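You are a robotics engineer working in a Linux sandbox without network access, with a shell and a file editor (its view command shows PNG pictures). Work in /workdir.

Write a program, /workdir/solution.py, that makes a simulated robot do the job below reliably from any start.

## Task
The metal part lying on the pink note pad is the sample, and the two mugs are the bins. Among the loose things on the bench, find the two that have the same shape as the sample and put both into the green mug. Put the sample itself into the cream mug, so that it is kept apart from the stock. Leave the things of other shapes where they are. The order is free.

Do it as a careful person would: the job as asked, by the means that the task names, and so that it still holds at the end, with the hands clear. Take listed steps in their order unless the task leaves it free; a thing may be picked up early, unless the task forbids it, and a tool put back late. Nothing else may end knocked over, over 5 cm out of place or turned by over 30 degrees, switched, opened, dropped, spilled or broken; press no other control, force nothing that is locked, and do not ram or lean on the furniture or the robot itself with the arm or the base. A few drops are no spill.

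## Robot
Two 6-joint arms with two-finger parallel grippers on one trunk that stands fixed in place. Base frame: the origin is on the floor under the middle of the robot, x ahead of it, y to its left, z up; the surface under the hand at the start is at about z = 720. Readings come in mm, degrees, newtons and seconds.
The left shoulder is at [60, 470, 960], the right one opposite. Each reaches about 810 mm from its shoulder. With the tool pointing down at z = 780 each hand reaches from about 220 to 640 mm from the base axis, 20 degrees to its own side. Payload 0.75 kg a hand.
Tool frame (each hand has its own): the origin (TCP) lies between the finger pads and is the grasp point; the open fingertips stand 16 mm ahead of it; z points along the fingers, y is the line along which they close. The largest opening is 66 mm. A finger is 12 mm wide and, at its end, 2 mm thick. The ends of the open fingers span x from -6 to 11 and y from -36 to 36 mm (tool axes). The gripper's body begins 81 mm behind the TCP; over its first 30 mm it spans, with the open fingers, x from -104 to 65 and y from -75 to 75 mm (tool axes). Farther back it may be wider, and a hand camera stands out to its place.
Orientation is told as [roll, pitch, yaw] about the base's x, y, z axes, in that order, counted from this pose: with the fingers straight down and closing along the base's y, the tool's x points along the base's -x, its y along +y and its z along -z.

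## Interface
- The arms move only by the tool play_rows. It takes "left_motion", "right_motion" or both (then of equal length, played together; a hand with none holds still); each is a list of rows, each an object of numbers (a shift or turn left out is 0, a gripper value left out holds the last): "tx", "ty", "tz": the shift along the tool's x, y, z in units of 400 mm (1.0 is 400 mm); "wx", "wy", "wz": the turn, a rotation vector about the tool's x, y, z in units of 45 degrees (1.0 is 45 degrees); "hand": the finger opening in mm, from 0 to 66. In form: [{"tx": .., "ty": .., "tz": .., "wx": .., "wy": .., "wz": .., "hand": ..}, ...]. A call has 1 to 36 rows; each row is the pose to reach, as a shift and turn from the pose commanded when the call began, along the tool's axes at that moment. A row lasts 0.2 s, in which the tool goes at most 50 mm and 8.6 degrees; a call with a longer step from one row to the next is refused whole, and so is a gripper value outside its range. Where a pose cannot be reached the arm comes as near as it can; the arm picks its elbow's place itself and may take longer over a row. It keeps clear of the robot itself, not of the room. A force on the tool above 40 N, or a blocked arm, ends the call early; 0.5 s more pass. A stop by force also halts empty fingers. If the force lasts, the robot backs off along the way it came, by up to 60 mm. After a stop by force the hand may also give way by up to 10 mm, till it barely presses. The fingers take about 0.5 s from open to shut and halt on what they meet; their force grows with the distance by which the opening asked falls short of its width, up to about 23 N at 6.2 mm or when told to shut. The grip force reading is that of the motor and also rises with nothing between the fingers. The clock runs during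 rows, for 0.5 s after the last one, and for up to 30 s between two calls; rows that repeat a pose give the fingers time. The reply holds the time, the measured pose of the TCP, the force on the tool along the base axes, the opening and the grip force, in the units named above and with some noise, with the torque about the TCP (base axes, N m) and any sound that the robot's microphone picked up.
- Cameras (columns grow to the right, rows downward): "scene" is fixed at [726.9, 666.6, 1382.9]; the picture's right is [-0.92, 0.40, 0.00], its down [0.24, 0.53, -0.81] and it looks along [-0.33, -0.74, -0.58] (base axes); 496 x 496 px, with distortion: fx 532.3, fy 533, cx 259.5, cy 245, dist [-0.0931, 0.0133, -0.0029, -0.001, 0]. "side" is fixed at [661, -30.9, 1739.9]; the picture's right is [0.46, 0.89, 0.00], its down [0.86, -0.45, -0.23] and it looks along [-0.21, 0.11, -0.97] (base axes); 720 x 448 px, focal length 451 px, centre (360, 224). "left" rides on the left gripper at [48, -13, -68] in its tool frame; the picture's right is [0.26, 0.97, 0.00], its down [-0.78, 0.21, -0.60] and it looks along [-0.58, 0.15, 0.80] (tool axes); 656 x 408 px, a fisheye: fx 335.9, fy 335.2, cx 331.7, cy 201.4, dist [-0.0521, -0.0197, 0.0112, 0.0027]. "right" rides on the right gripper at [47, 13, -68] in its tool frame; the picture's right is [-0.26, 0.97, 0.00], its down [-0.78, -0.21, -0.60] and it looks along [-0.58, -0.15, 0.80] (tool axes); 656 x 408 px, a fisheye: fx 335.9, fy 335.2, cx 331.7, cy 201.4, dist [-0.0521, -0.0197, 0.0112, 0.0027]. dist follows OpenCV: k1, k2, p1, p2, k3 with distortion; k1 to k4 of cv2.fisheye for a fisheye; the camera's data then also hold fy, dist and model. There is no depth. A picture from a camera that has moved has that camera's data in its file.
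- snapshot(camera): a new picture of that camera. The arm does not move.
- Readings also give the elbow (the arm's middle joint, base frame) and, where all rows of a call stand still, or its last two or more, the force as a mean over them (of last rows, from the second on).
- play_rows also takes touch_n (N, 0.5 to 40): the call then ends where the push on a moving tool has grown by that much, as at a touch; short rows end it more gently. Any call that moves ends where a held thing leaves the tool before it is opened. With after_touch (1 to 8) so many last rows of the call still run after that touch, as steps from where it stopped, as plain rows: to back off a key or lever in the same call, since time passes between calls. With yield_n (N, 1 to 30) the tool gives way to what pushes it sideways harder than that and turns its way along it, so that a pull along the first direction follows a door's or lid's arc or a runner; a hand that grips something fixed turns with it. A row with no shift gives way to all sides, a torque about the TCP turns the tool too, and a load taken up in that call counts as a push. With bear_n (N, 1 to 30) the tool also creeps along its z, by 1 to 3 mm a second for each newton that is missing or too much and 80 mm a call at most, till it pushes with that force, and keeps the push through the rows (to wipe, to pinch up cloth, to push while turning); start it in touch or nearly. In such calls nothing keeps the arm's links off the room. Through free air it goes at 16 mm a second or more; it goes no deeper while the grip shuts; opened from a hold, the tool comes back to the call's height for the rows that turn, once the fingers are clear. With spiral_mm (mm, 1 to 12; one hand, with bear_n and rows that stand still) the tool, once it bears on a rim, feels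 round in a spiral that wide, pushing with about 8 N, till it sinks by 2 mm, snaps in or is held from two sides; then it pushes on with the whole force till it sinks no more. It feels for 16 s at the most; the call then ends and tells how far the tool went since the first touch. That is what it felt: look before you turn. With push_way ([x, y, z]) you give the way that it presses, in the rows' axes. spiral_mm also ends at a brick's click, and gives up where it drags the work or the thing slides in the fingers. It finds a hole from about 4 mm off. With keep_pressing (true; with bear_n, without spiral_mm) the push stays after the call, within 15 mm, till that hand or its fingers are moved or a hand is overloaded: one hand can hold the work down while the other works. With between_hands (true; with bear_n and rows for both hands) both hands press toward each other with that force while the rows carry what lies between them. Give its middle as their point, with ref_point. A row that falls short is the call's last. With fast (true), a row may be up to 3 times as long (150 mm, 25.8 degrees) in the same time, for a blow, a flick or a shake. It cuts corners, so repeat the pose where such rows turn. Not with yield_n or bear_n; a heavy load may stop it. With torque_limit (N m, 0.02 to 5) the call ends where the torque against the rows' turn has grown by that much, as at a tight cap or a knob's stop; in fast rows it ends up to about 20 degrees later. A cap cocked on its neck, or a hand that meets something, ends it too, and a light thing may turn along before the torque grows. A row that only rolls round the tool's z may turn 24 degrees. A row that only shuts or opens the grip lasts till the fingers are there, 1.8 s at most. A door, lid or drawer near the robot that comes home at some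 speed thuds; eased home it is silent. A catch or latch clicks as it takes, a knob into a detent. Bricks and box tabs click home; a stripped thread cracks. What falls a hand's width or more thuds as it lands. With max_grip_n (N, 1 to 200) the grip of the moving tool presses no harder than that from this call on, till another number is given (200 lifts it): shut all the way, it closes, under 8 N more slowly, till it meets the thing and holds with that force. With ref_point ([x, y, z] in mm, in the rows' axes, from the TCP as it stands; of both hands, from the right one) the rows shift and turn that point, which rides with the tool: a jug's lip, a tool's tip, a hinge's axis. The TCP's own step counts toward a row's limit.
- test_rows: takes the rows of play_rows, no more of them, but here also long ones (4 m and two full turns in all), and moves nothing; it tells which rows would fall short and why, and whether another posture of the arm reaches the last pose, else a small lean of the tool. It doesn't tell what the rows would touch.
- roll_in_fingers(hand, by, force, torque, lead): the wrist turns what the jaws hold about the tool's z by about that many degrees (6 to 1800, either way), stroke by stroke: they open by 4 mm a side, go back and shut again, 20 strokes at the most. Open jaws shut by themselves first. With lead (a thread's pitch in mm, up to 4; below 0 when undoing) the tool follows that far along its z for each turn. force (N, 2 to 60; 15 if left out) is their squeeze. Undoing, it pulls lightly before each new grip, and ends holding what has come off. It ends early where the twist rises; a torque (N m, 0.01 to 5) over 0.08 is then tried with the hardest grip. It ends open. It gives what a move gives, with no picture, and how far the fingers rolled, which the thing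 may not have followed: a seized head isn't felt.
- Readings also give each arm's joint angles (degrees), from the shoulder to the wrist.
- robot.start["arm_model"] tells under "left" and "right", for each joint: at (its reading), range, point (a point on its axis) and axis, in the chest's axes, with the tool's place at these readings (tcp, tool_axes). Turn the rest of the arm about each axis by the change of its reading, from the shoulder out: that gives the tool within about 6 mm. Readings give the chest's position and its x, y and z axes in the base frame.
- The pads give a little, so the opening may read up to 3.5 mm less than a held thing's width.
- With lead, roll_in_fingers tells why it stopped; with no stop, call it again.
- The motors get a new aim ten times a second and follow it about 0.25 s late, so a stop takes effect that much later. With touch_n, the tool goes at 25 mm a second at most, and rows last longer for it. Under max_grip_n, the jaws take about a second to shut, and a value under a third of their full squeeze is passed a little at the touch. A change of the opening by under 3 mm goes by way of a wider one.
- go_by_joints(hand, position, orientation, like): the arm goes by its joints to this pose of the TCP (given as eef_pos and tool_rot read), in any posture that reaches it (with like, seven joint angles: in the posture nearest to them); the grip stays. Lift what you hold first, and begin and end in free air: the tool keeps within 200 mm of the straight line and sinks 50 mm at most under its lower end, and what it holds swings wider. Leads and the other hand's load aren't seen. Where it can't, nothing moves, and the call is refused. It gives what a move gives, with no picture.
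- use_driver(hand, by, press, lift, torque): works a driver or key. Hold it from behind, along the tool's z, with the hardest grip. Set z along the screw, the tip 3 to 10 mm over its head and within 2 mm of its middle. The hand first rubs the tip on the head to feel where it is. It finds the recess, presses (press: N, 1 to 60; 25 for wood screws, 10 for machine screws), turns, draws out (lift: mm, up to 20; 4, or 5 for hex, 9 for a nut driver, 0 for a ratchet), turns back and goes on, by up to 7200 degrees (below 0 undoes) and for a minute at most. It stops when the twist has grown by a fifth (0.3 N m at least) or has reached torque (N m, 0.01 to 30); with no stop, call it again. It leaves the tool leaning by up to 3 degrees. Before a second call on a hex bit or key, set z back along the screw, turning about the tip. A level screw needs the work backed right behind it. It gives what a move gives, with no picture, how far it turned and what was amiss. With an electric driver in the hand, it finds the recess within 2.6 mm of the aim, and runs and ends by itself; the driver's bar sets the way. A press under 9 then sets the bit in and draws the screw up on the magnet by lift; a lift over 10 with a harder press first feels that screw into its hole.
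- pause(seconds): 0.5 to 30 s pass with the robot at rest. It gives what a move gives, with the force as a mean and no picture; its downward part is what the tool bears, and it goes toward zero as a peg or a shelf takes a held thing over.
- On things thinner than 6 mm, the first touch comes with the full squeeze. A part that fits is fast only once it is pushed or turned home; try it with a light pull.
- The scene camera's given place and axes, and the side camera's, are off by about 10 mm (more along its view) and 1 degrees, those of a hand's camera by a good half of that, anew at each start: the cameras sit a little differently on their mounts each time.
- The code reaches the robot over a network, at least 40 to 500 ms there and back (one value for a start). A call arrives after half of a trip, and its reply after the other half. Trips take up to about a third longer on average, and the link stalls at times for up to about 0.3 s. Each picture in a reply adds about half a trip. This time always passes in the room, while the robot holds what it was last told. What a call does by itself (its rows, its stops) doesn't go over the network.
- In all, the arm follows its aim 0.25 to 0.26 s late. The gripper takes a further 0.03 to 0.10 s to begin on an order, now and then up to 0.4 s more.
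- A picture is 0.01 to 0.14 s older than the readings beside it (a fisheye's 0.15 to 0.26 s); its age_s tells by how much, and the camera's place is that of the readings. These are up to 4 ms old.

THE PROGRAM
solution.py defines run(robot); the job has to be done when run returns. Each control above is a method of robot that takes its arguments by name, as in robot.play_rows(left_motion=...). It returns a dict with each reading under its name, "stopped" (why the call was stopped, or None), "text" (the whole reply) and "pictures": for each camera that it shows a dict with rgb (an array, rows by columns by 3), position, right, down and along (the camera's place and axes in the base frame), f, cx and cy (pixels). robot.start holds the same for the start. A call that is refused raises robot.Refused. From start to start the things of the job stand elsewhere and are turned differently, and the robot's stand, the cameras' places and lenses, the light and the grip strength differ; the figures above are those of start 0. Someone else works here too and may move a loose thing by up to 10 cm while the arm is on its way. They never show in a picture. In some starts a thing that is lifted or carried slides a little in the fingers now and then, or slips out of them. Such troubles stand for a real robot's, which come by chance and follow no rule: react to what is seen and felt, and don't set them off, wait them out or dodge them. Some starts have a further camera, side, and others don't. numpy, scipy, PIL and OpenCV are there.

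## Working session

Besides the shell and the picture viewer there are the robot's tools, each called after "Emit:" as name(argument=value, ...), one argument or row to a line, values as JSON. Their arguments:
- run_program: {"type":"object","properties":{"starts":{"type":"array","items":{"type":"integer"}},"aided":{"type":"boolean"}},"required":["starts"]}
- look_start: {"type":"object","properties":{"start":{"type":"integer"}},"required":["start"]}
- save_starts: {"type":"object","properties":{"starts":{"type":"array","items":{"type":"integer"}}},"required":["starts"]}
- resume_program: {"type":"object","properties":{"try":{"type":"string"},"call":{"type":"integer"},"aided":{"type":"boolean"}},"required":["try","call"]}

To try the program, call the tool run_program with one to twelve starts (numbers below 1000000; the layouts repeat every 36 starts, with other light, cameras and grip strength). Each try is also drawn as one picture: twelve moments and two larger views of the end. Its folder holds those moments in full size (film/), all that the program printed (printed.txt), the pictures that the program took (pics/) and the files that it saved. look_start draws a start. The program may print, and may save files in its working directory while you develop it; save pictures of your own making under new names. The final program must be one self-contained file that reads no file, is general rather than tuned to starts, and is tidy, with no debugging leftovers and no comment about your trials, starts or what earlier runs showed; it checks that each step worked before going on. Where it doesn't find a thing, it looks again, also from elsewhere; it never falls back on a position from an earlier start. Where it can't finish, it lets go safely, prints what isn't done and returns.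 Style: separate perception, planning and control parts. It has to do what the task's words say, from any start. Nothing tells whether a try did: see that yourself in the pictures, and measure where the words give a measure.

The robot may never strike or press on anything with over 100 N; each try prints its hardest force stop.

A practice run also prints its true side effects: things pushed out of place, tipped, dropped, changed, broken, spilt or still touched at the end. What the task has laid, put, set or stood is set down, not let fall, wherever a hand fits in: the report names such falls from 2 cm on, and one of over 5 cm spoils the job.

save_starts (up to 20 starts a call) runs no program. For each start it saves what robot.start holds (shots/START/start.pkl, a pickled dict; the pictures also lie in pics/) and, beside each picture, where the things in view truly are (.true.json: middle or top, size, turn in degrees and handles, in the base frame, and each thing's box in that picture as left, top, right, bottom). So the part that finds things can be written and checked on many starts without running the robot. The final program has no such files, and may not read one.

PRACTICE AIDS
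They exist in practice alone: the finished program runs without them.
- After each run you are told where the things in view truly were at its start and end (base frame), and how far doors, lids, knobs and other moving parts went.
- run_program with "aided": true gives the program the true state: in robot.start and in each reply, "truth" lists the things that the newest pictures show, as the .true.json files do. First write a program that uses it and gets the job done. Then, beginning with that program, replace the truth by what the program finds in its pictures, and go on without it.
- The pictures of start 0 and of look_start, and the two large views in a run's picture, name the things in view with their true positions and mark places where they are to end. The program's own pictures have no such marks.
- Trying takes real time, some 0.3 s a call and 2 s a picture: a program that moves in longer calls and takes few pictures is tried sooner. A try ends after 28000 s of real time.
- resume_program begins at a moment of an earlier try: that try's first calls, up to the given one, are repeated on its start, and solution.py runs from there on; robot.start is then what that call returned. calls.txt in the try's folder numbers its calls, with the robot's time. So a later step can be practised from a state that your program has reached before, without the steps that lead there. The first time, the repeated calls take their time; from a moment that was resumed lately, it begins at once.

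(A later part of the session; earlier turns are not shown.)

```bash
    spot: np.ndarray = None


def pick_costs(model, room, spoon, failures):
    return hold_costs(failures) + grasp_costs(model, room, footing(spoon) @ HOLDS, [OVER_SPOON] + lift_off(spoon))


def plan_direct(picks, room, mug):
    best = Transfer()
    for model, costs in picks.items():
        for index in np.argsort(costs)[:40]:
            if costs[index] + 1 >= best.cost:
                break
            cost = costs[index] + plan_insertion(model, room, mug, HOLDS[index]).cost
            if cost < best.cost:
                best = Transfer(cost, model.side, HOLDS[index])
    return best


def plan_staging(picks, room, mug, spoon, free_space):
    """The best way to lay a spoon on a bare spot from which one of the arms can take it to the mug."""
    x, y, heading = combinations(np.arange(280, 561, 20), np.arange(-300, 301, 20), np.arange(0, 360, 20))
    spots = shift(x, y, BENCH_Z) @ turn("z", heading) @ shift(x=-SPOON_LENGTH / 2)
    centres = transform(spots, SPOON_SPHERES[:, :3])
    costs = (shortfall(free_space(centres).min(-1), 22, 50) + shortfall(room.gaps(centres, 0), 30, 60)
             + length(centres.mean(1) - middle(spoon)) / 150)
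    spots, costs = spots[np.isfinite(costs)], costs[np.isfinite(costs)]
    onward, plain = np.full(len(spots), np.inf), hold_costs(0)
    for model, index in itertools.product(picks, np.flatnonzero(plain <= 0.7)):
        insertion = plan_insertion(model, room, mug, HOLDS[index]).cost
        if np.isfinite(insertion):
            onward = np.minimum(onward, insertion + plain[index] + grasp_costs(model, room, spots @ HOLDS[index]))
    costs += onward
    order = np.argsort(costs)[:min(1200, np.isfinite(costs).sum())]
    spots, costs, best = spots[order], costs[order], Transfer()
    for model, pick in picks.items() if len(spots) else ():
        for index in np.argsort(pick)[:30]:
            if pick[index] + costs[0] >= best.cost:
                break
            totals = pick[index] + costs + grasp_costs(model, room, spots @ HOLDS[index])
            if totals.min() < best.cost:
                best = Transfer(totals.min(), model.side, HOLDS[index], spots[totals.argmin()])
    return best


def plan_transfer(models, room, spoon, mug, free_space, failures, detour=4.0):
    picks = {model: pick_costs(model, room, spoon, failures) for model in models}
    direct = plan_direct(picks, room, mug)
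    if direct.cost < detour + 3:
        return direct
    staged = plan_staging(picks, room, mug, spoon, free_space)
    return staged if staged.cost + detour < direct.cost else direct


def route_is_free(model, room, stops, spheres):
    """Whether the way through these postures keeps clear of the room, its very ends allowed for."""
    path = np.vstack([np.linspace(first, last, 25) for first, last in zip(stops, stops[1:])])
    centres = transform(model.true_pose(path), spheres[:, :3])
    for gap in (room.gaps(centres, spheres[:, 3]), room.headroom(centres, spheres[:, 3]),
                room.gaps(forearm_points(model, path), 45)):
        needed = [min(gap[end], 15) - 4 + length(centres - centres[end]).min(-1) / 8 for end in (0, -1)]
        if np.any(gap < np.minimum(np.minimum(*needed), 22)):
            return False
    return True


def plan_route(model, room, start, goal, spheres):
    """Postures to pass from one to another: directly, or with the hand raised at the ends or on the way."""
    def exits(joints):
        offsets = shift([0, 0, 60, -60], 0, [60, 130, 60, 60])
        raised = model.joints_for(offsets @ model.true_pose(joints), 1 if joints[4] >= 0 else -1)
        return [[]] + [[stop] for stop in raised if model.slack(stop) > 1 and abs(stop - joints).max() < 70]

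    def extent(route):
        tips = place(model.forward(np.array([start] + route)))
        return length(np.diff(tips, axis=0)).sum() + 60 * len(route)

    routes = []
    for first, last in itertools.product(exits(start), exits(goal)):
        halfway = (([start] + first)[-1] + (last + [goal])[0]) / 2
        bypasses = [halfway + [0, -rise, fold, 0, 0, 0] for rise, fold in ((8, 0), (16, 0), (28, 0), (30, 25))]
        for between in [[]] + [[stop] for stop in bypasses if model.slack(stop) > 1]:
            routes.append(first + between + last + [goal])
    return next((route for route in sorted(routes, key=extent)
                 if route_is_free(model, room, [start] + route, spheres)), None)


def aimed_tools(model, target, distance, bearing, elevation, spin):
    """Tool poses that have the target in the free part of the hand camera's picture."""
    gaze = shift(*place(model.mount)) @ turn("y", -21)
    return (shift(*target) @ turn("z", bearing) @ turn("y", 90 + elevation) @ turn("z", spin)
            @ shift(z=-distance) @ inverse(gaze))


def plan_look(sight, room, points, preference, elevations=(45, 58, 72, 88)):
    """A posture from which a hand's camera sees the points; the preference prices each direction and posture."""
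    model, target = sight.model, points.mean(0)
    distance, bearing, elevation, spin = combinations((230, 290, 360, 440, 530), np.arange(0, 360, 20), elevations,
                                                      np.arange(0, 360, 30))
    tools = aimed_tools(model, target, distance, bearing, elevation, spin)
    cameras, joints = tools @ model.mount, np.nan_to_num(model.joints_for(tools))
    costs = (posture_cost(model, tools) + distance / 70 + shortfall(place(tools)[:, 2] - BENCH_Z, 100, 140)
             + preference(unit(place(cameras) - target), joints))
    best = np.argsort(costs)[:500]
    tools, cameras, joints, costs = tools[best], cameras[best], joints[best], costs[best]
    framed = sample(cv2.erode(sight.free, np.ones((31, 31))), sight.lens.project(transform(inverse(cameras), points)))
    rays = np.linspace(points, place(cameras)[:, None], 12, endpoint=False, axis=-2)[..., 1:, :]
    costs += (12 * (1 - framed * (room.gaps(rays, 0) > 3)).mean(-1)
              + shortfall(room.hand_gap(tools, FULL_OPENING), 25, 55)
              + shortfall(room.gaps(forearm_points(model, joints), 45), 25, 40))
    return joints[costs.argmin()] if np.isfinite(costs.min()) else None


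# Where the left camera looks first (x, y, distance, bearing, elevation, spin); the right one mirrors it.
SURVEY = np.array([(450, 380, 370, 80, 90, 30), (560, 130, 380, -35, 70, -90), (480, 220, 330, 110, 85, 65),
                   (640, 80, 350, -45, 60, -25), (520, 20, 380, -70, 60, -90), (300, 60, 360, -10, 75, -20),
                   (270, 290, 360, -160, 90, -45), (420, 60, 350, 170, 88, -25), (270, 100, 340, -170, 68, -20)])


def survey_postures(model, repeat):
    """Postures that look over the whole bench, a little different ones each time."""
    mirror = np.array([1, model.outward, 1, model.outward, 1, model.outward])
    change = [(0, 0, 0, 0, 0, 0), (-20, 35, 0, 0, 0, 20), (10, 45, -15, 0, 0, -20)][repeat % 3]
    postures = [model.joints_for(aimed_tools(model, (x, y, BENCH_Z), *aim)) for x, y, *aim in (SURVEY + change) * mirror]
    return [joints for joints in postures if model.slack(joints) > 0]


def rest_posture(model):
    return model.joints_for(shift(330, model.shoulder[1], 1080) @ FINGERS_DOWN)


E
cat > src/f_job.py <<'E'
# ======================================================================================
# The job
# ======================================================================================

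@dataclass(eq=False)
class Errand:
    """One spoon, where it was last known to be, and the mug that it belongs in."""
    name: str
    mug: str
    spoon: np.ndarray = None
    failures: int = 0
    done: bool = False
    looked_from: list = field(default_factory=list)


@dataclass(eq=False)
class Load:
    """The spoon that a hand holds: the tool's pose on it, and the tool's pose when it was picked up."""
    errand: Errand
    hold: np.ndarray
    origin: np.ndarray


class Job:
    def __init__(self, robot):
        self.arms = {side: Arm(robot, side) for side in SIDES}
        self.errands = [Errand("the sample", "cream"), Errand("the first matching spoon", "green"),
                        Errand("the second matching spoon", "green")]
        self.mugs = {}
        self.bench = None
        self.surveys = 0

    # Moving about

    def partner(self, arm):
        return next(other for other in self.arms.values() if other is not arm)

    def room(self, arm=None, more=()):
        """What there is to keep clear of; for an arm, that includes the other one and its load."""
        spheres = list(more)
        if arm:
            other = self.partner(arm)
            spheres.append(arm_spheres(other.model, other.joints))
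            if other.load:
                spheres.append(carried(other.pose @ inverse(other.load.hold), SPOON_SPHERES))
        return Room(self.bench, self.mugs.values(), spheres)

    def travel(self, arm, joints):
        spheres = hand_spheres(max(arm.opening, arm.width))
        if arm.load:
            spheres = np.vstack([spheres, carried(inverse(arm.load.hold), SPOON_SPHERES)])
        route = plan_route(arm.model, self.room(arm), arm.joints, joints, spheres) if arm.model.slack(joints) > 0 else None
        if route is None:
            raise Setback(f"the {arm.side} arm has no free way")
        for stop in route:
            arm.swing(stop)

    def rest(self, arm):
        if abs(arm.joints - rest_posture(arm.model)).max() > 4:
            self.travel(arm, rest_posture(arm.model))

    # Looking

    def look_at(self, arm, points, count, looked_from):
        """Views of some points, each from another direction than the last few."""
        def preference(directions, joints):
            apart = np.degrees(np.arccos(np.clip(directions @ np.reshape(looked_from[-3:], (-1, 3)).T, -1, 1)))
            return 4 * np.maximum(1 - apart / 45, 0).sum(-1) + abs(joints - arm.joints).max(-1) / 80

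        views = []
        for _ in range(count):
            posture = plan_look(arm.sight, self.room(arm), points, preference)
            if posture is None:
                raise Setback(f"the {arm.side} arm has no place to look from")
            self.travel(arm, posture)
            views.append(arm.look())
            looked_from.append(unit(place(views[-1].pose) - points.mean(0)))
        return views

    def survey(self):
        """Views of the whole bench from both hands."""
        views = []
        for arm in self.arms.values():
            self.rest(self.partner(arm))
            for posture in survey_postures(arm.model, self.surveys):
                self.travel(arm, posture)
                views.append(arm.look())
        self.surveys += 1
        return views

    def prepare(self):
        """Calibrate the arms by their pictures, and find the mugs and the spoons."""
        for arm in self.arms.values():
            arm.swing(rest_posture(arm.model))
        views = []
        for _ in range(3):
            views = views[-2 * len(SURVEY):] + self.survey()
            for arm in self.arms.values():
                arm.model.mount = fit_mount([view for view in views if view.model is arm.model])
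                arm.sight.locate()
            if calibrate([arm.model for arm in self.arms.values()], views):
                self.take_stock(views)
                if len(self.mugs) == 2 and all(errand.spoon is not None for errand in self.errands):
                    return

    def take_stock(self, views):
        """Bring all that is known up to date from a survey; gives the errands whose spoons it shows."""
        for mug in reversed(find_mugs(views)):
            self.note_mug(mug)
        spoons = find_spoons(views, self.mugs.values())
        self.bench = BenchMap(views, spoons)
        sample_errand, pad = self.errands[0], self.bench.find_pad()
        if sample_errand.spoon is None:
            nearest = min(spoons, key=lambda spoon: length(middle(spoon) - pad)) if spoons and pad is not None else None
            if nearest is None or length(middle(nearest) - pad) > 120:
                return []
            sample_errand.spoon = nearest
        matches = self.identify(spoons)
        spare = [spoon for spoon in spoons if all(spoon is not taken for taken in matches.values())]
        matches.update(zip([errand for errand in self.errands if errand.spoon is None], spare))
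        for errand, spoon in matches.items():
            errand.spoon = spoon
        return list(matches)

    def identify(self, spoons):
        """Which of the spoons seen is whose: the pairing that needs the fewest and shortest moves."""
        errands = [errand for errand in self.errands if errand.spoon is not None and not errand.done]
        moves = [[length(middle(errand.spoon) - middle(spoon)) for spoon in spoons] for errand in errands]
        pairs = linear_sum_assignment(np.sqrt(np.reshape(moves, (len(errands), len(spoons)))))
        return {errands[i]: spoons[j] for i, j in zip(*pairs)}

    def note_mug(self, seen):
        known = self.mugs.setdefault(seen.colour, seen)
        known.spoons = [shift(*seen.rim - known.rim) @ spoon for spoon in known.spoons]
        known.rim, known.ear = seen.rim, seen.ear

    def inspect_mug(self, arm, mug):
        """Find a mug anew from close by; gives the views."""
        for _ in range(3):
            points = mug.rim + np.vstack([circle(55, 6) + [0, 0, 25], [0, 0, 5]])
            views = self.look_at(arm, points, 3, mug.looked_from)
            for seen in find_mugs(views, area_round(mug.rim)):
                if seen.colour == mug.colour:
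                    self.note_mug(seen)
                    return views
        raise Setback(f"the {mug.colour} mug is not to be seen")

    def examine(self, arm, errand):
        """Look for an errand's spoon from close by, round its last place; tells whether it is there."""
        self.rest(self.partner(arm))
        for _ in range(2):
            views = self.look_at(arm, transform(errand.spoon, SPOON_SPHERES[::2, :3]), 2, errand.looked_from)
            for mug in self.mugs.values():
                if mug_has_moved(views, mug):
                    self.inspect_mug(arm, mug)
            matches = self.identify(find_spoons(views, self.mugs.values(), area_round(middle(errand.spoon)), 8))
            if errand in matches:
                errand.spoon = matches[errand]
                return True
        return False

    def confirm(self, arm, errand):
        """Whether an errand's spoon stands in its mug, along with those that went before it."""
        mug = self.mugs[errand.mug]
        expected = sum(other.mug == errand.mug and (other.done or other is errand) for other in self.errands)
        self.rest(self.partner(arm))
        for _ in range(2):
            views = self.inspect_mug(arm, mug)
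            strays = self.identify(find_spoons(views, self.mugs.values(), area_round(mug.rim), 8))
            if errand in strays:
                errand.spoon = strays[errand]
                return False
            standing = standing_spoons(views, mug)
            if len(standing) >= expected:
                mug.spoons = standing[:expected]
                return True
        return False

    # Handling

    def plan(self, errand):
        others = [other.spoon for other in self.errands if not (other is errand or other.done or other.spoon is None)]
        return plan_transfer([arm.model for arm in self.arms.values()], self.room(), errand.spoon,
                             self.mugs[errand.mug], self.bench.free_space(others), errand.failures)

    def nearest_arm(self, point):
        return min(self.arms.values(), key=lambda arm: length(arm.model.shoulder - point))

    def pick(self, arm, errand, hold):
        arm.grip(GRASP_OPENING + 12)
        self.travel(arm, arm.model.joints_for(OVER_SPOON @ footing(errand.spoon) @ hold))
        spoon = spoon_below(past_mugs([arm.look()], self.mugs.values()), errand.spoon)
        if spoon is None:
            raise Setback(f"{errand.name} is no longer under the hand")
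        errand.spoon = spoon
        errand.failures += 1
        arm.grip(GRASP_OPENING)
        arm.land(footing(spoon) @ hold)
        arm.grip(14, 0, 0)
        arm.check_grip()
        arm.load = Load(errand, inverse(spoon) @ arm.pose, arm.pose)
        for offset in lift_off(spoon):
            arm.glide(offset @ arm.load.origin, 12)
        arm.check_grip()

    def set_down(self, arm, tool):
        """Lay the held spoon on the bench, with the tool at this pose."""
        self.travel(arm, arm.model.joints_for(shift(z=55) @ tool))
        arm.check_grip()
        arm.land(tool)
        arm.release()
        arm.glide(OVER_SPOON @ tool)
        arm.grip(FULL_OPENING)

    def post_watcher(self, arm, mug, insertion):
        """Bring the free hand's camera to where it sees, from the side, the held spoon and the mug."""
        def preference(directions, _):
            return 7 * (1 - abs(directions @ insertion.tool[:3, 1]))

        watcher = self.partner(arm)
        lowered = arm_spheres(arm.model, arm.model.joints_for(insertion.tool, insertion.bend))
        spoon = transform(arm.pose @ inverse(arm.load.hold), SPOON_SPHERES[[0, 6, 8, 9, 10], :3])
        points = np.vstack([spoon, mug.rim + circle(MUG_RADIUS, 4)])
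        posture = plan_look(watcher.sight, self.room(watcher, [lowered]), points, preference, (15, 25, 35, 50))
        if posture is None:
            raise Setback(f"the {watcher.side} arm has no place to watch from")
        self.travel(watcher, posture)

    def bring_over(self, arm, mug):
        """Hold the spoon, bowl down, over the mug's mouth; gives the insertion that lies straight below."""
        insertion = plan_insertion(arm.model, self.room(arm), mug, arm.load.hold, arm.joints)
        if not np.isfinite(insertion.cost):
            raise Setback(f"the {mug.colour} mug cannot be reached with this hold")
        self.travel(arm, arm.model.joints_for(OVER_MUG @ insertion.tool, insertion.bend))
        arm.check_grip()
        return insertion

    def line_up(self, arm, mug):
        """Bring the held spoon over the mug until the other hand's camera shows both as they are taken to be."""
        watcher = self.partner(arm)
        for _ in range(5):
            self.rest(watcher)
            insertion = self.bring_over(arm, mug)
            self.post_watcher(arm, mug, insertion)
            views = [arm.look(), watcher.look()]
            arm.check_grip()
            if mug_has_moved(views[1:], mug):
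                self.inspect_mug(watcher, mug)
                continue
            hold = measure_hold(views, arm.pose, arm.width, arm.load.hold)
            if hold is None:
                raise Setback("the spoon cannot be made out in the fingers")
            slid = length(place(inverse(hold) @ SPOON_TIP) - place(inverse(arm.load.hold) @ SPOON_TIP))
            arm.load.hold = hold
            if slid < 25:
                return self.bring_over(arm, mug)
        raise Setback(f"the spoon does not come to rest over the {mug.colour} mug")

    def insert(self, arm, mug):
        """Stand the held spoon in a mug and take the hand away."""
        watcher = self.partner(arm)
        for _ in range(3):
            tool = self.line_up(arm, mug).tool
            arm.glide(shift(z=60) @ tool, 8)
            if not mug_has_moved([watcher.look()], mug):
                arm.glide(tool, 4, touch=25)
                if place(arm.pose)[2] < place(tool)[2] + 20:
                    break
            arm.glide(OVER_MUG @ tool)
        else:
            raise Setback(f"the spoon does not go down into the {mug.colour} mug")
        arm.check_grip()
        arm.release()
        arm.glide(OVER_MUG @ tool, 12)
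        arm.grip(FULL_OPENING)

    def recover(self, arm):
        """Put back what a hand still holds, and bring it up into free air, open."""
        if arm.load and arm.holds_something:
            self.rest(self.partner(arm))
            out = lift_off(arm.load.errand.spoon)[-1]
            self.set_down(arm, shift(place(out)[0]) @ arm.load.origin)
        if arm.opening < FULL_OPENING:
            arm.release()
            if place(arm.pose)[2] < BENCH_Z + 170:
                arm.glide(OVER_SPOON @ arm.pose)
            arm.grip(FULL_OPENING)

    def recover_arms(self):
        for arm, _ in itertools.product(self.arms.values(), range(3)):
            try:
                self.recover(arm)
            except Setback as setback:
                print(f"While recovering: {setback}.")

    def attempt(self, errand):
        """Take an errand one step on from wherever its spoon now is."""
        mug, assumed = self.mugs[errand.mug], errand.spoon
        transfer = self.plan(errand)
        arm = self.arms.get(transfer.side) or self.nearest_arm(middle(assumed))
        if not self.examine(arm, errand):
            if errand not in self.take_stock(self.survey()):
                errand.done = self.confirm(self.nearest_arm(mug.rim), errand)
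            return
        moved = length(transform(errand.spoon, HANDLE_LINE) - transform(assumed, HANDLE_LINE)).max()
        if moved > 6:
            transfer = self.plan(errand)
        if not transfer.side:
            raise Setback(f"neither arm can take {errand.name} to its mug")
        if moved > 60 or transfer.side != arm.side:
            return
        self.pick(arm, errand, transfer.hold)
        if transfer.spot is None:
            self.insert(arm, mug)
            errand.done = self.confirm(arm, errand)
        else:
            self.set_down(arm, transfer.spot @ transfer.hold)
            errand.failures = 0

    def work(self):
        self.prepare()
        for errand in self.errands:
            for _ in range(12):
                if errand.done or errand.spoon is None or errand.mug not in self.mugs:
                    break
                try:
                    self.attempt(errand)
                except Setback as setback:
                    print(f"With {errand.name}: {setback}.")
                    self.recover_arms()
        for arm in self.arms.values():
            self.rest(arm)


def run(robot):
    job = Job(robot)
    try:
        job.work()
    except Setback as setback:
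        print(f"Stopped: {setback}.")
        job.recover_arms()
    for errand in job.errands:
        print(f"{'Done' if errand.done else 'NOT done'}: {errand.name} into the {errand.mug} mug.")
E
python3 - <<'E'
p='src/e_control.py';s=open(p).read()
s=s.replace('''    def look(self)''','''    @property
    def holds_something(self):
        return self.opening == 0 and self.width > 1

    def check_grip(self):
        if not 2.8 < self.width < 10.5:
            raise Setback(f"the {self.side} fingers stand {self.width} mm apart, which is no spoon's handle")

    def release(self):
        """Open the fingers a little; a spoon that they held is from now on taken to lie below them."""
        if self.load:
            spoon = footing(self.pose @ inverse(self.load.hold))
            spoon[2, 3] = BENCH_Z
            self.load.errand.spoon, self.load = spoon, None
        self.grip(max(self.width + 6, 12), *[max(self.width + 6, GRASP_OPENING)] * 3)

    def look(self)''')
open(p,'w').write(s)
p='src/c_things.py';s=open(p).read()
s=s.replace("    green: bool\n    spoons: list = field(default_factory=list)\n","    colour: str\n    spoons: list = field(default_factory=list)\n    looked_from: list = field(default_factory=list)\n")
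s=s.replace("Mug(rim, 0.0, np.median(np.array(colours) @ [-1, 1, 0]) > 0.2)","Mug(rim, 0.0, \"green\" if np.median(np.array(colours) @ [-1, 1, 0]) > 0.2 else \"cream\")")
s=s.replace("SPOON_MIDDLE = shift(70.0, 0.0, 7.0)\n","SPOON_MIDDLE, SPOON_TIP = shift(70.0, 0.0, 7.0), shift(SPOON_LENGTH, 0.0, 8.6)\n")
s=s.replace('''def measure_hold(views, tool, opening, hold):
    """The tool's pose on the spoon that it holds, and how well the views bear that out."""''','''def spoon_below(views, spoon):
    """A spoon's pose made exact from just above it; None if it is not there."""
    fitted = LYING_SPOON.fit(views, varied(spoon), (2, 2, 0.3, 1.2, 0.3, 3), (1.5, 1.0, 0.7, 0.5))
    return fitted if LYING_SPOON.support(views, fitted, 0.8)[:2].max() > 0.3 else None


def measure_hold(views, tool, opening, hold):
    """The tool's pose on the spoon that it holds; None if the views show no spoon there."""''').replace("    return inverse(spoon) @ tool, HELD_SPOON.support(views, spoon, 0.7)[:2].mean()","    return inverse(spoon) @ tool if HELD_SPOON.support(views, spoon, 0.7)[:2].mean() > 0.3 else None")
s=s.replace('''def find_mugs(''','''def mug_has_moved(views, mug):
    """Whether views that have a mug's place in them fail to show its rim there."""
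    points = mug.rim + circle(MUG_RADIUS)
    views = [view for view in views_of(views, mug.rim, 12) if view.sees(points, view.project(points)).mean() > 0.7]
    if not views:
        return False
    rim, clarity = refine_rim(views, mug.rim, 3.0)
    return clarity < 0.3 or length(rim - mug.rim) > 9


def find_mugs(''')
open(p,'w').write(s)
p='src/b_calib.py';s=open(p).read()
s=s.replace('''        result = least_squares(misfit, offset, loss="soft_l1")
        offset = result.x
    return given @ nudge(offset), np.median(abs(result.fun))''','''        offset = least_squares(misfit, offset, loss="soft_l1").x
    return given @ nudge(offset)''')
s=s.replace('def calibrate(models, views, sightings):','def adjust_bundle(models, views, sightings):')
s=s.replace('''    fitting = length(misses) < 1.5
    return np.bincount(seen_in[fitting], minlength=len(views)), spots[np.bincount(spot, fitting) >= 3]
''','''    return np.bincount(seen_in[length(misses) < 1.5], minlength=len(views))


def calibrate(models, views):
    """Find the arms' errors from what their views have in common; tells whether most views then agree."""
    for view in views:
        view.locate()
    sightings = link_views(views)
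    if sightings is None:
        return False
    fitting = adjust_bundle(models, views, sightings)
    for view in views:
        view.locate()
    return np.mean(fitting >= 5) > 0.5
''')
open(p,'w').write(s)
p='dev/tr.py';s=open(p).read()
s=s.replace("[24, 34, 46, 60, 76]","[40, 47, 55, 65, 76]").replace("t['yaw'],False) for","t['yaw'],'') for")
open(p,'w').write(s)
E
cat dev/t_plan.py; cd dev; cat > t_map.py <<'E'
from tr import *
ims=[]
for r in sys.argv[1:]:
    d,M,V,L=load_run(r);B=BenchMap(V[:18],[])
    f=B.free_space([])(B.sheet.points);im=gam(np.exp(B.colour)*70-12);im[(f>22)&(f<25),1]=200
    for h,c in((745,(0,255,255)),(790,(0,128,255)),(860,(0,0,255))): cv2.drawContours(im,cv2.findContours((B.relief>h).astype(np.uint8),cv2.RETR_LIST,1)[0],-1,c,1)
    ims.append(im)
mont(ims,'m1.png',7,.85)
E
python3 t_map.py 005_start0 006_start{1,2,3,4,5,34}
cat > t_plan.py <<'E'
from tr import *
from truth import things
st=pickle.load(open('/workdir/shots/0/start.pkl','rb'));M=[ArmModel(st,s) for s in SIDES]
for s in range(36):
    T=things(s);mugs,sp=from_truth(T);t0=time.time()
    print(s,*[desc(plan_transfer(M,Room(type('B',(),dict(height_at=lambda p:740.)),mugs),p,mugs[k==2],free_truth(T,p),0))+' |' for k,p in enumerate(sp)],'%.1fs'%(time.time()-t0))
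E
python3 t_plan.py
```

```text
from tr import *
from truth import things
for s in range(36):
    d=pickle.load(open(f'/workdir/shots/{s}/start.pkl','rb'));M=[ArmModel(d,sd) for sd in SIDES];T=things(s)
    mugs,sp=from_truth(T);room=Room(mugs);t0=time.time()
    print('%2d'%s,*['%-46s'%desc(plan_transfer(M,room,p,mugs[int(p[2,3]>725)],free_truth(T,p))) for p in sp],'%.1f'%(time.time()-t0))
0 2.0 l [47 15  0  0] | 2.3 l [47 10  0  0] | 2.8 r [47 10  0  0] | 0.3s
1 2.0 l [47 15  0  0] | 4.4 l [ 47  -5   0 180] via 280 -20 -100 | 4.2 r [47  5  0  0] | 0.8s
2 4.9 l [ 47   5   0 180] | 14.7 l [ 76 -20   0 180] via 420 80 40 | 1.9 r [47 20  0  0] | 0.7s
3 4.8 l [ 47  10   0 180] | 4.0 r [ 47  15   0 180] | 2.1 r [47 10  0  0] | 0.7s
4 1.8 l [47 20  0  0] | 2.3 r [47 10  0  0] via 400 -60 -40 | 4.5 r [47  5  0  0] | 0.5s
5 2.1 l [47 10  0  0] | 3.1 r [47 10  0  0] | 1.8 r [47 20  0  0] | 0.5s
6 1.8 l [47 20  0  0] | 2.9 r [47  0  0  0] via 400 -60 -40 | 4.9 r [47  5  0  0] | 0.5s
7 1.8 l [47 20  0  0] | 5.8 l [47 10  6  0] | 1.8 r [47 20  0  0] | 0.5s
8 7.9 l [47  5  6  0] | 5.4 l [47 10  6  0] | 1.8 r [47 20  0  0] | 1.0s
9 5.0 l [ 47   5   0 180] | 13.2 l [ 55 -25   6   0] via 300 -20 -160 | 2.5 r [47 20  0  0] | 0.9s
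10 1.8 l [47 20  0  0] | 3.4 l [47 10  0  0] | 2.8 r [47 10  0  0] | 0.3s
11 5.5 l [ 47   5   0 180] | 5.3 l [47  0  0  0] | 2.3 r [47 10  0  0] | 0.7s
12 1.8 l [47 20  0  0] | 3.8 r [ 47  15   0 180] | 1.8 r [47 20  0  0] | 0.2s
13 7.2 l [ 47   0   0 180] | 5.9 l [ 47   5   0 180] | 2.0 r [47 15  0  0] | 0.8s
14 2.1 l [47 20  0  0] | 4.2 l [47 25  0  0] | 6.9 r [47  5  0  0] | 0.3s
15 2.1 l [47 10  0  0] | 2.1 r [47 15  0  0] | 1.8 r [47 20  0  0] | 0.1s
16 1.8 l [47 20  0  0] | 1.8 l [47 20  0  0] | 1.8 r [47 20  0  0] | 0.2s
17 4.6 l [ 47  10   0 180] | 2.6 l [47 25  0  0] | 1.8 r [47 20  0  0] | 0.4s
18 11.4 l [ 47 -25   6   0] via 360 140 -19 | 11.0 r [ 47 -25  -6   0] via 300 -120 -80 | 2.0 r [47 15  0  0] | 1.1s
19 13.6 l [ 65 -25   0 180] via 320 240 40 | 2.0 r [47 10  0  0] via 380 0 0 | 1.8 r [47 20  0  0] | 1.2s
20 2.6 l [47 10  0  0] | 6.5 l [47  0  0  0] | 1.8 r [47 20  0  0] | 0.6s
21 12.3 l [ 55 -25   0 180] via 320 240 -140 | 1.8 l [47 20  0  0] | 3.4 r [47  5  0  0] | 0.6s
22 11.1 l [ 55 -25   0 180] via 320 180 -140 | 7.8 r [ 47 -20   0 180] via 300 -120 -80 | 1.8 r [47 20  0  0] | 1.3s
23 4.2 l [47  0  0  0] | 3.2 l [47  5  0  0] | 2.2 r [47 15  0  0] | 0.4s
24 7.3 l [ 47   0   0 180] | 9.1 r [ 47 -10  -6   0] via 280 -20 -100 | 1.8 r [47 20  0  0] | 1.1s
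25 4.8 l [47  0  0  0] | 2.3 l [47 10  0  0] | 1.8 r [47 20  0  0] | 0.4s
26 5.9 l [ 47   5   0 180] | 1.8 l [47 20  0  0] | 2.0 r [47 15  0  0] | 0.4s
27 6.0 l [ 47   5   0 180] | 9.6 r [ 47 -20  -6   0] via 280 40 180 | 2.0 r [47 15  0  0] | 1.1s
28 4.7 l [ 47  10   0 180] | 3.6 l [47 25  0  0] | 2.8 r [47  5  0  0] | 0.3s
29 1.8 l [47 20  0  0] | 4.0 l [47 25  0  0] | 2.3 r [47 20  0  0] | 0.2s
30 2.2 l [47 10  0  0] | 2.1 l [47 20  0  0] | 3.8 r [47 10  0  0] | 0.3s
31 1.8 l [47 20  0  0] | 2.1 l [47 15  0  0] | 2.7 r [47 10  0  0] | 0.2s
32 5.1 l [ 47 -15   0   0] via 420 200 -140 | 5.0 l [47  0  0  0] | 1.8 r [47 20  0  0] | 0.9s
33 4.2 l [ 47  15   0 180] | 1.8 r [47 20  0  0] | 1.8 r [47 20  0  0] | 0.3s
34 1.8 l [47 20  0  0] | NONE | 2.8 r [47  5  0  0] | 0.4s
35 3.3 l [47  5  0  0] | 2.8 r [47 20  0  0] | 1.9 r [47 20  0  0] | 0.5s
```

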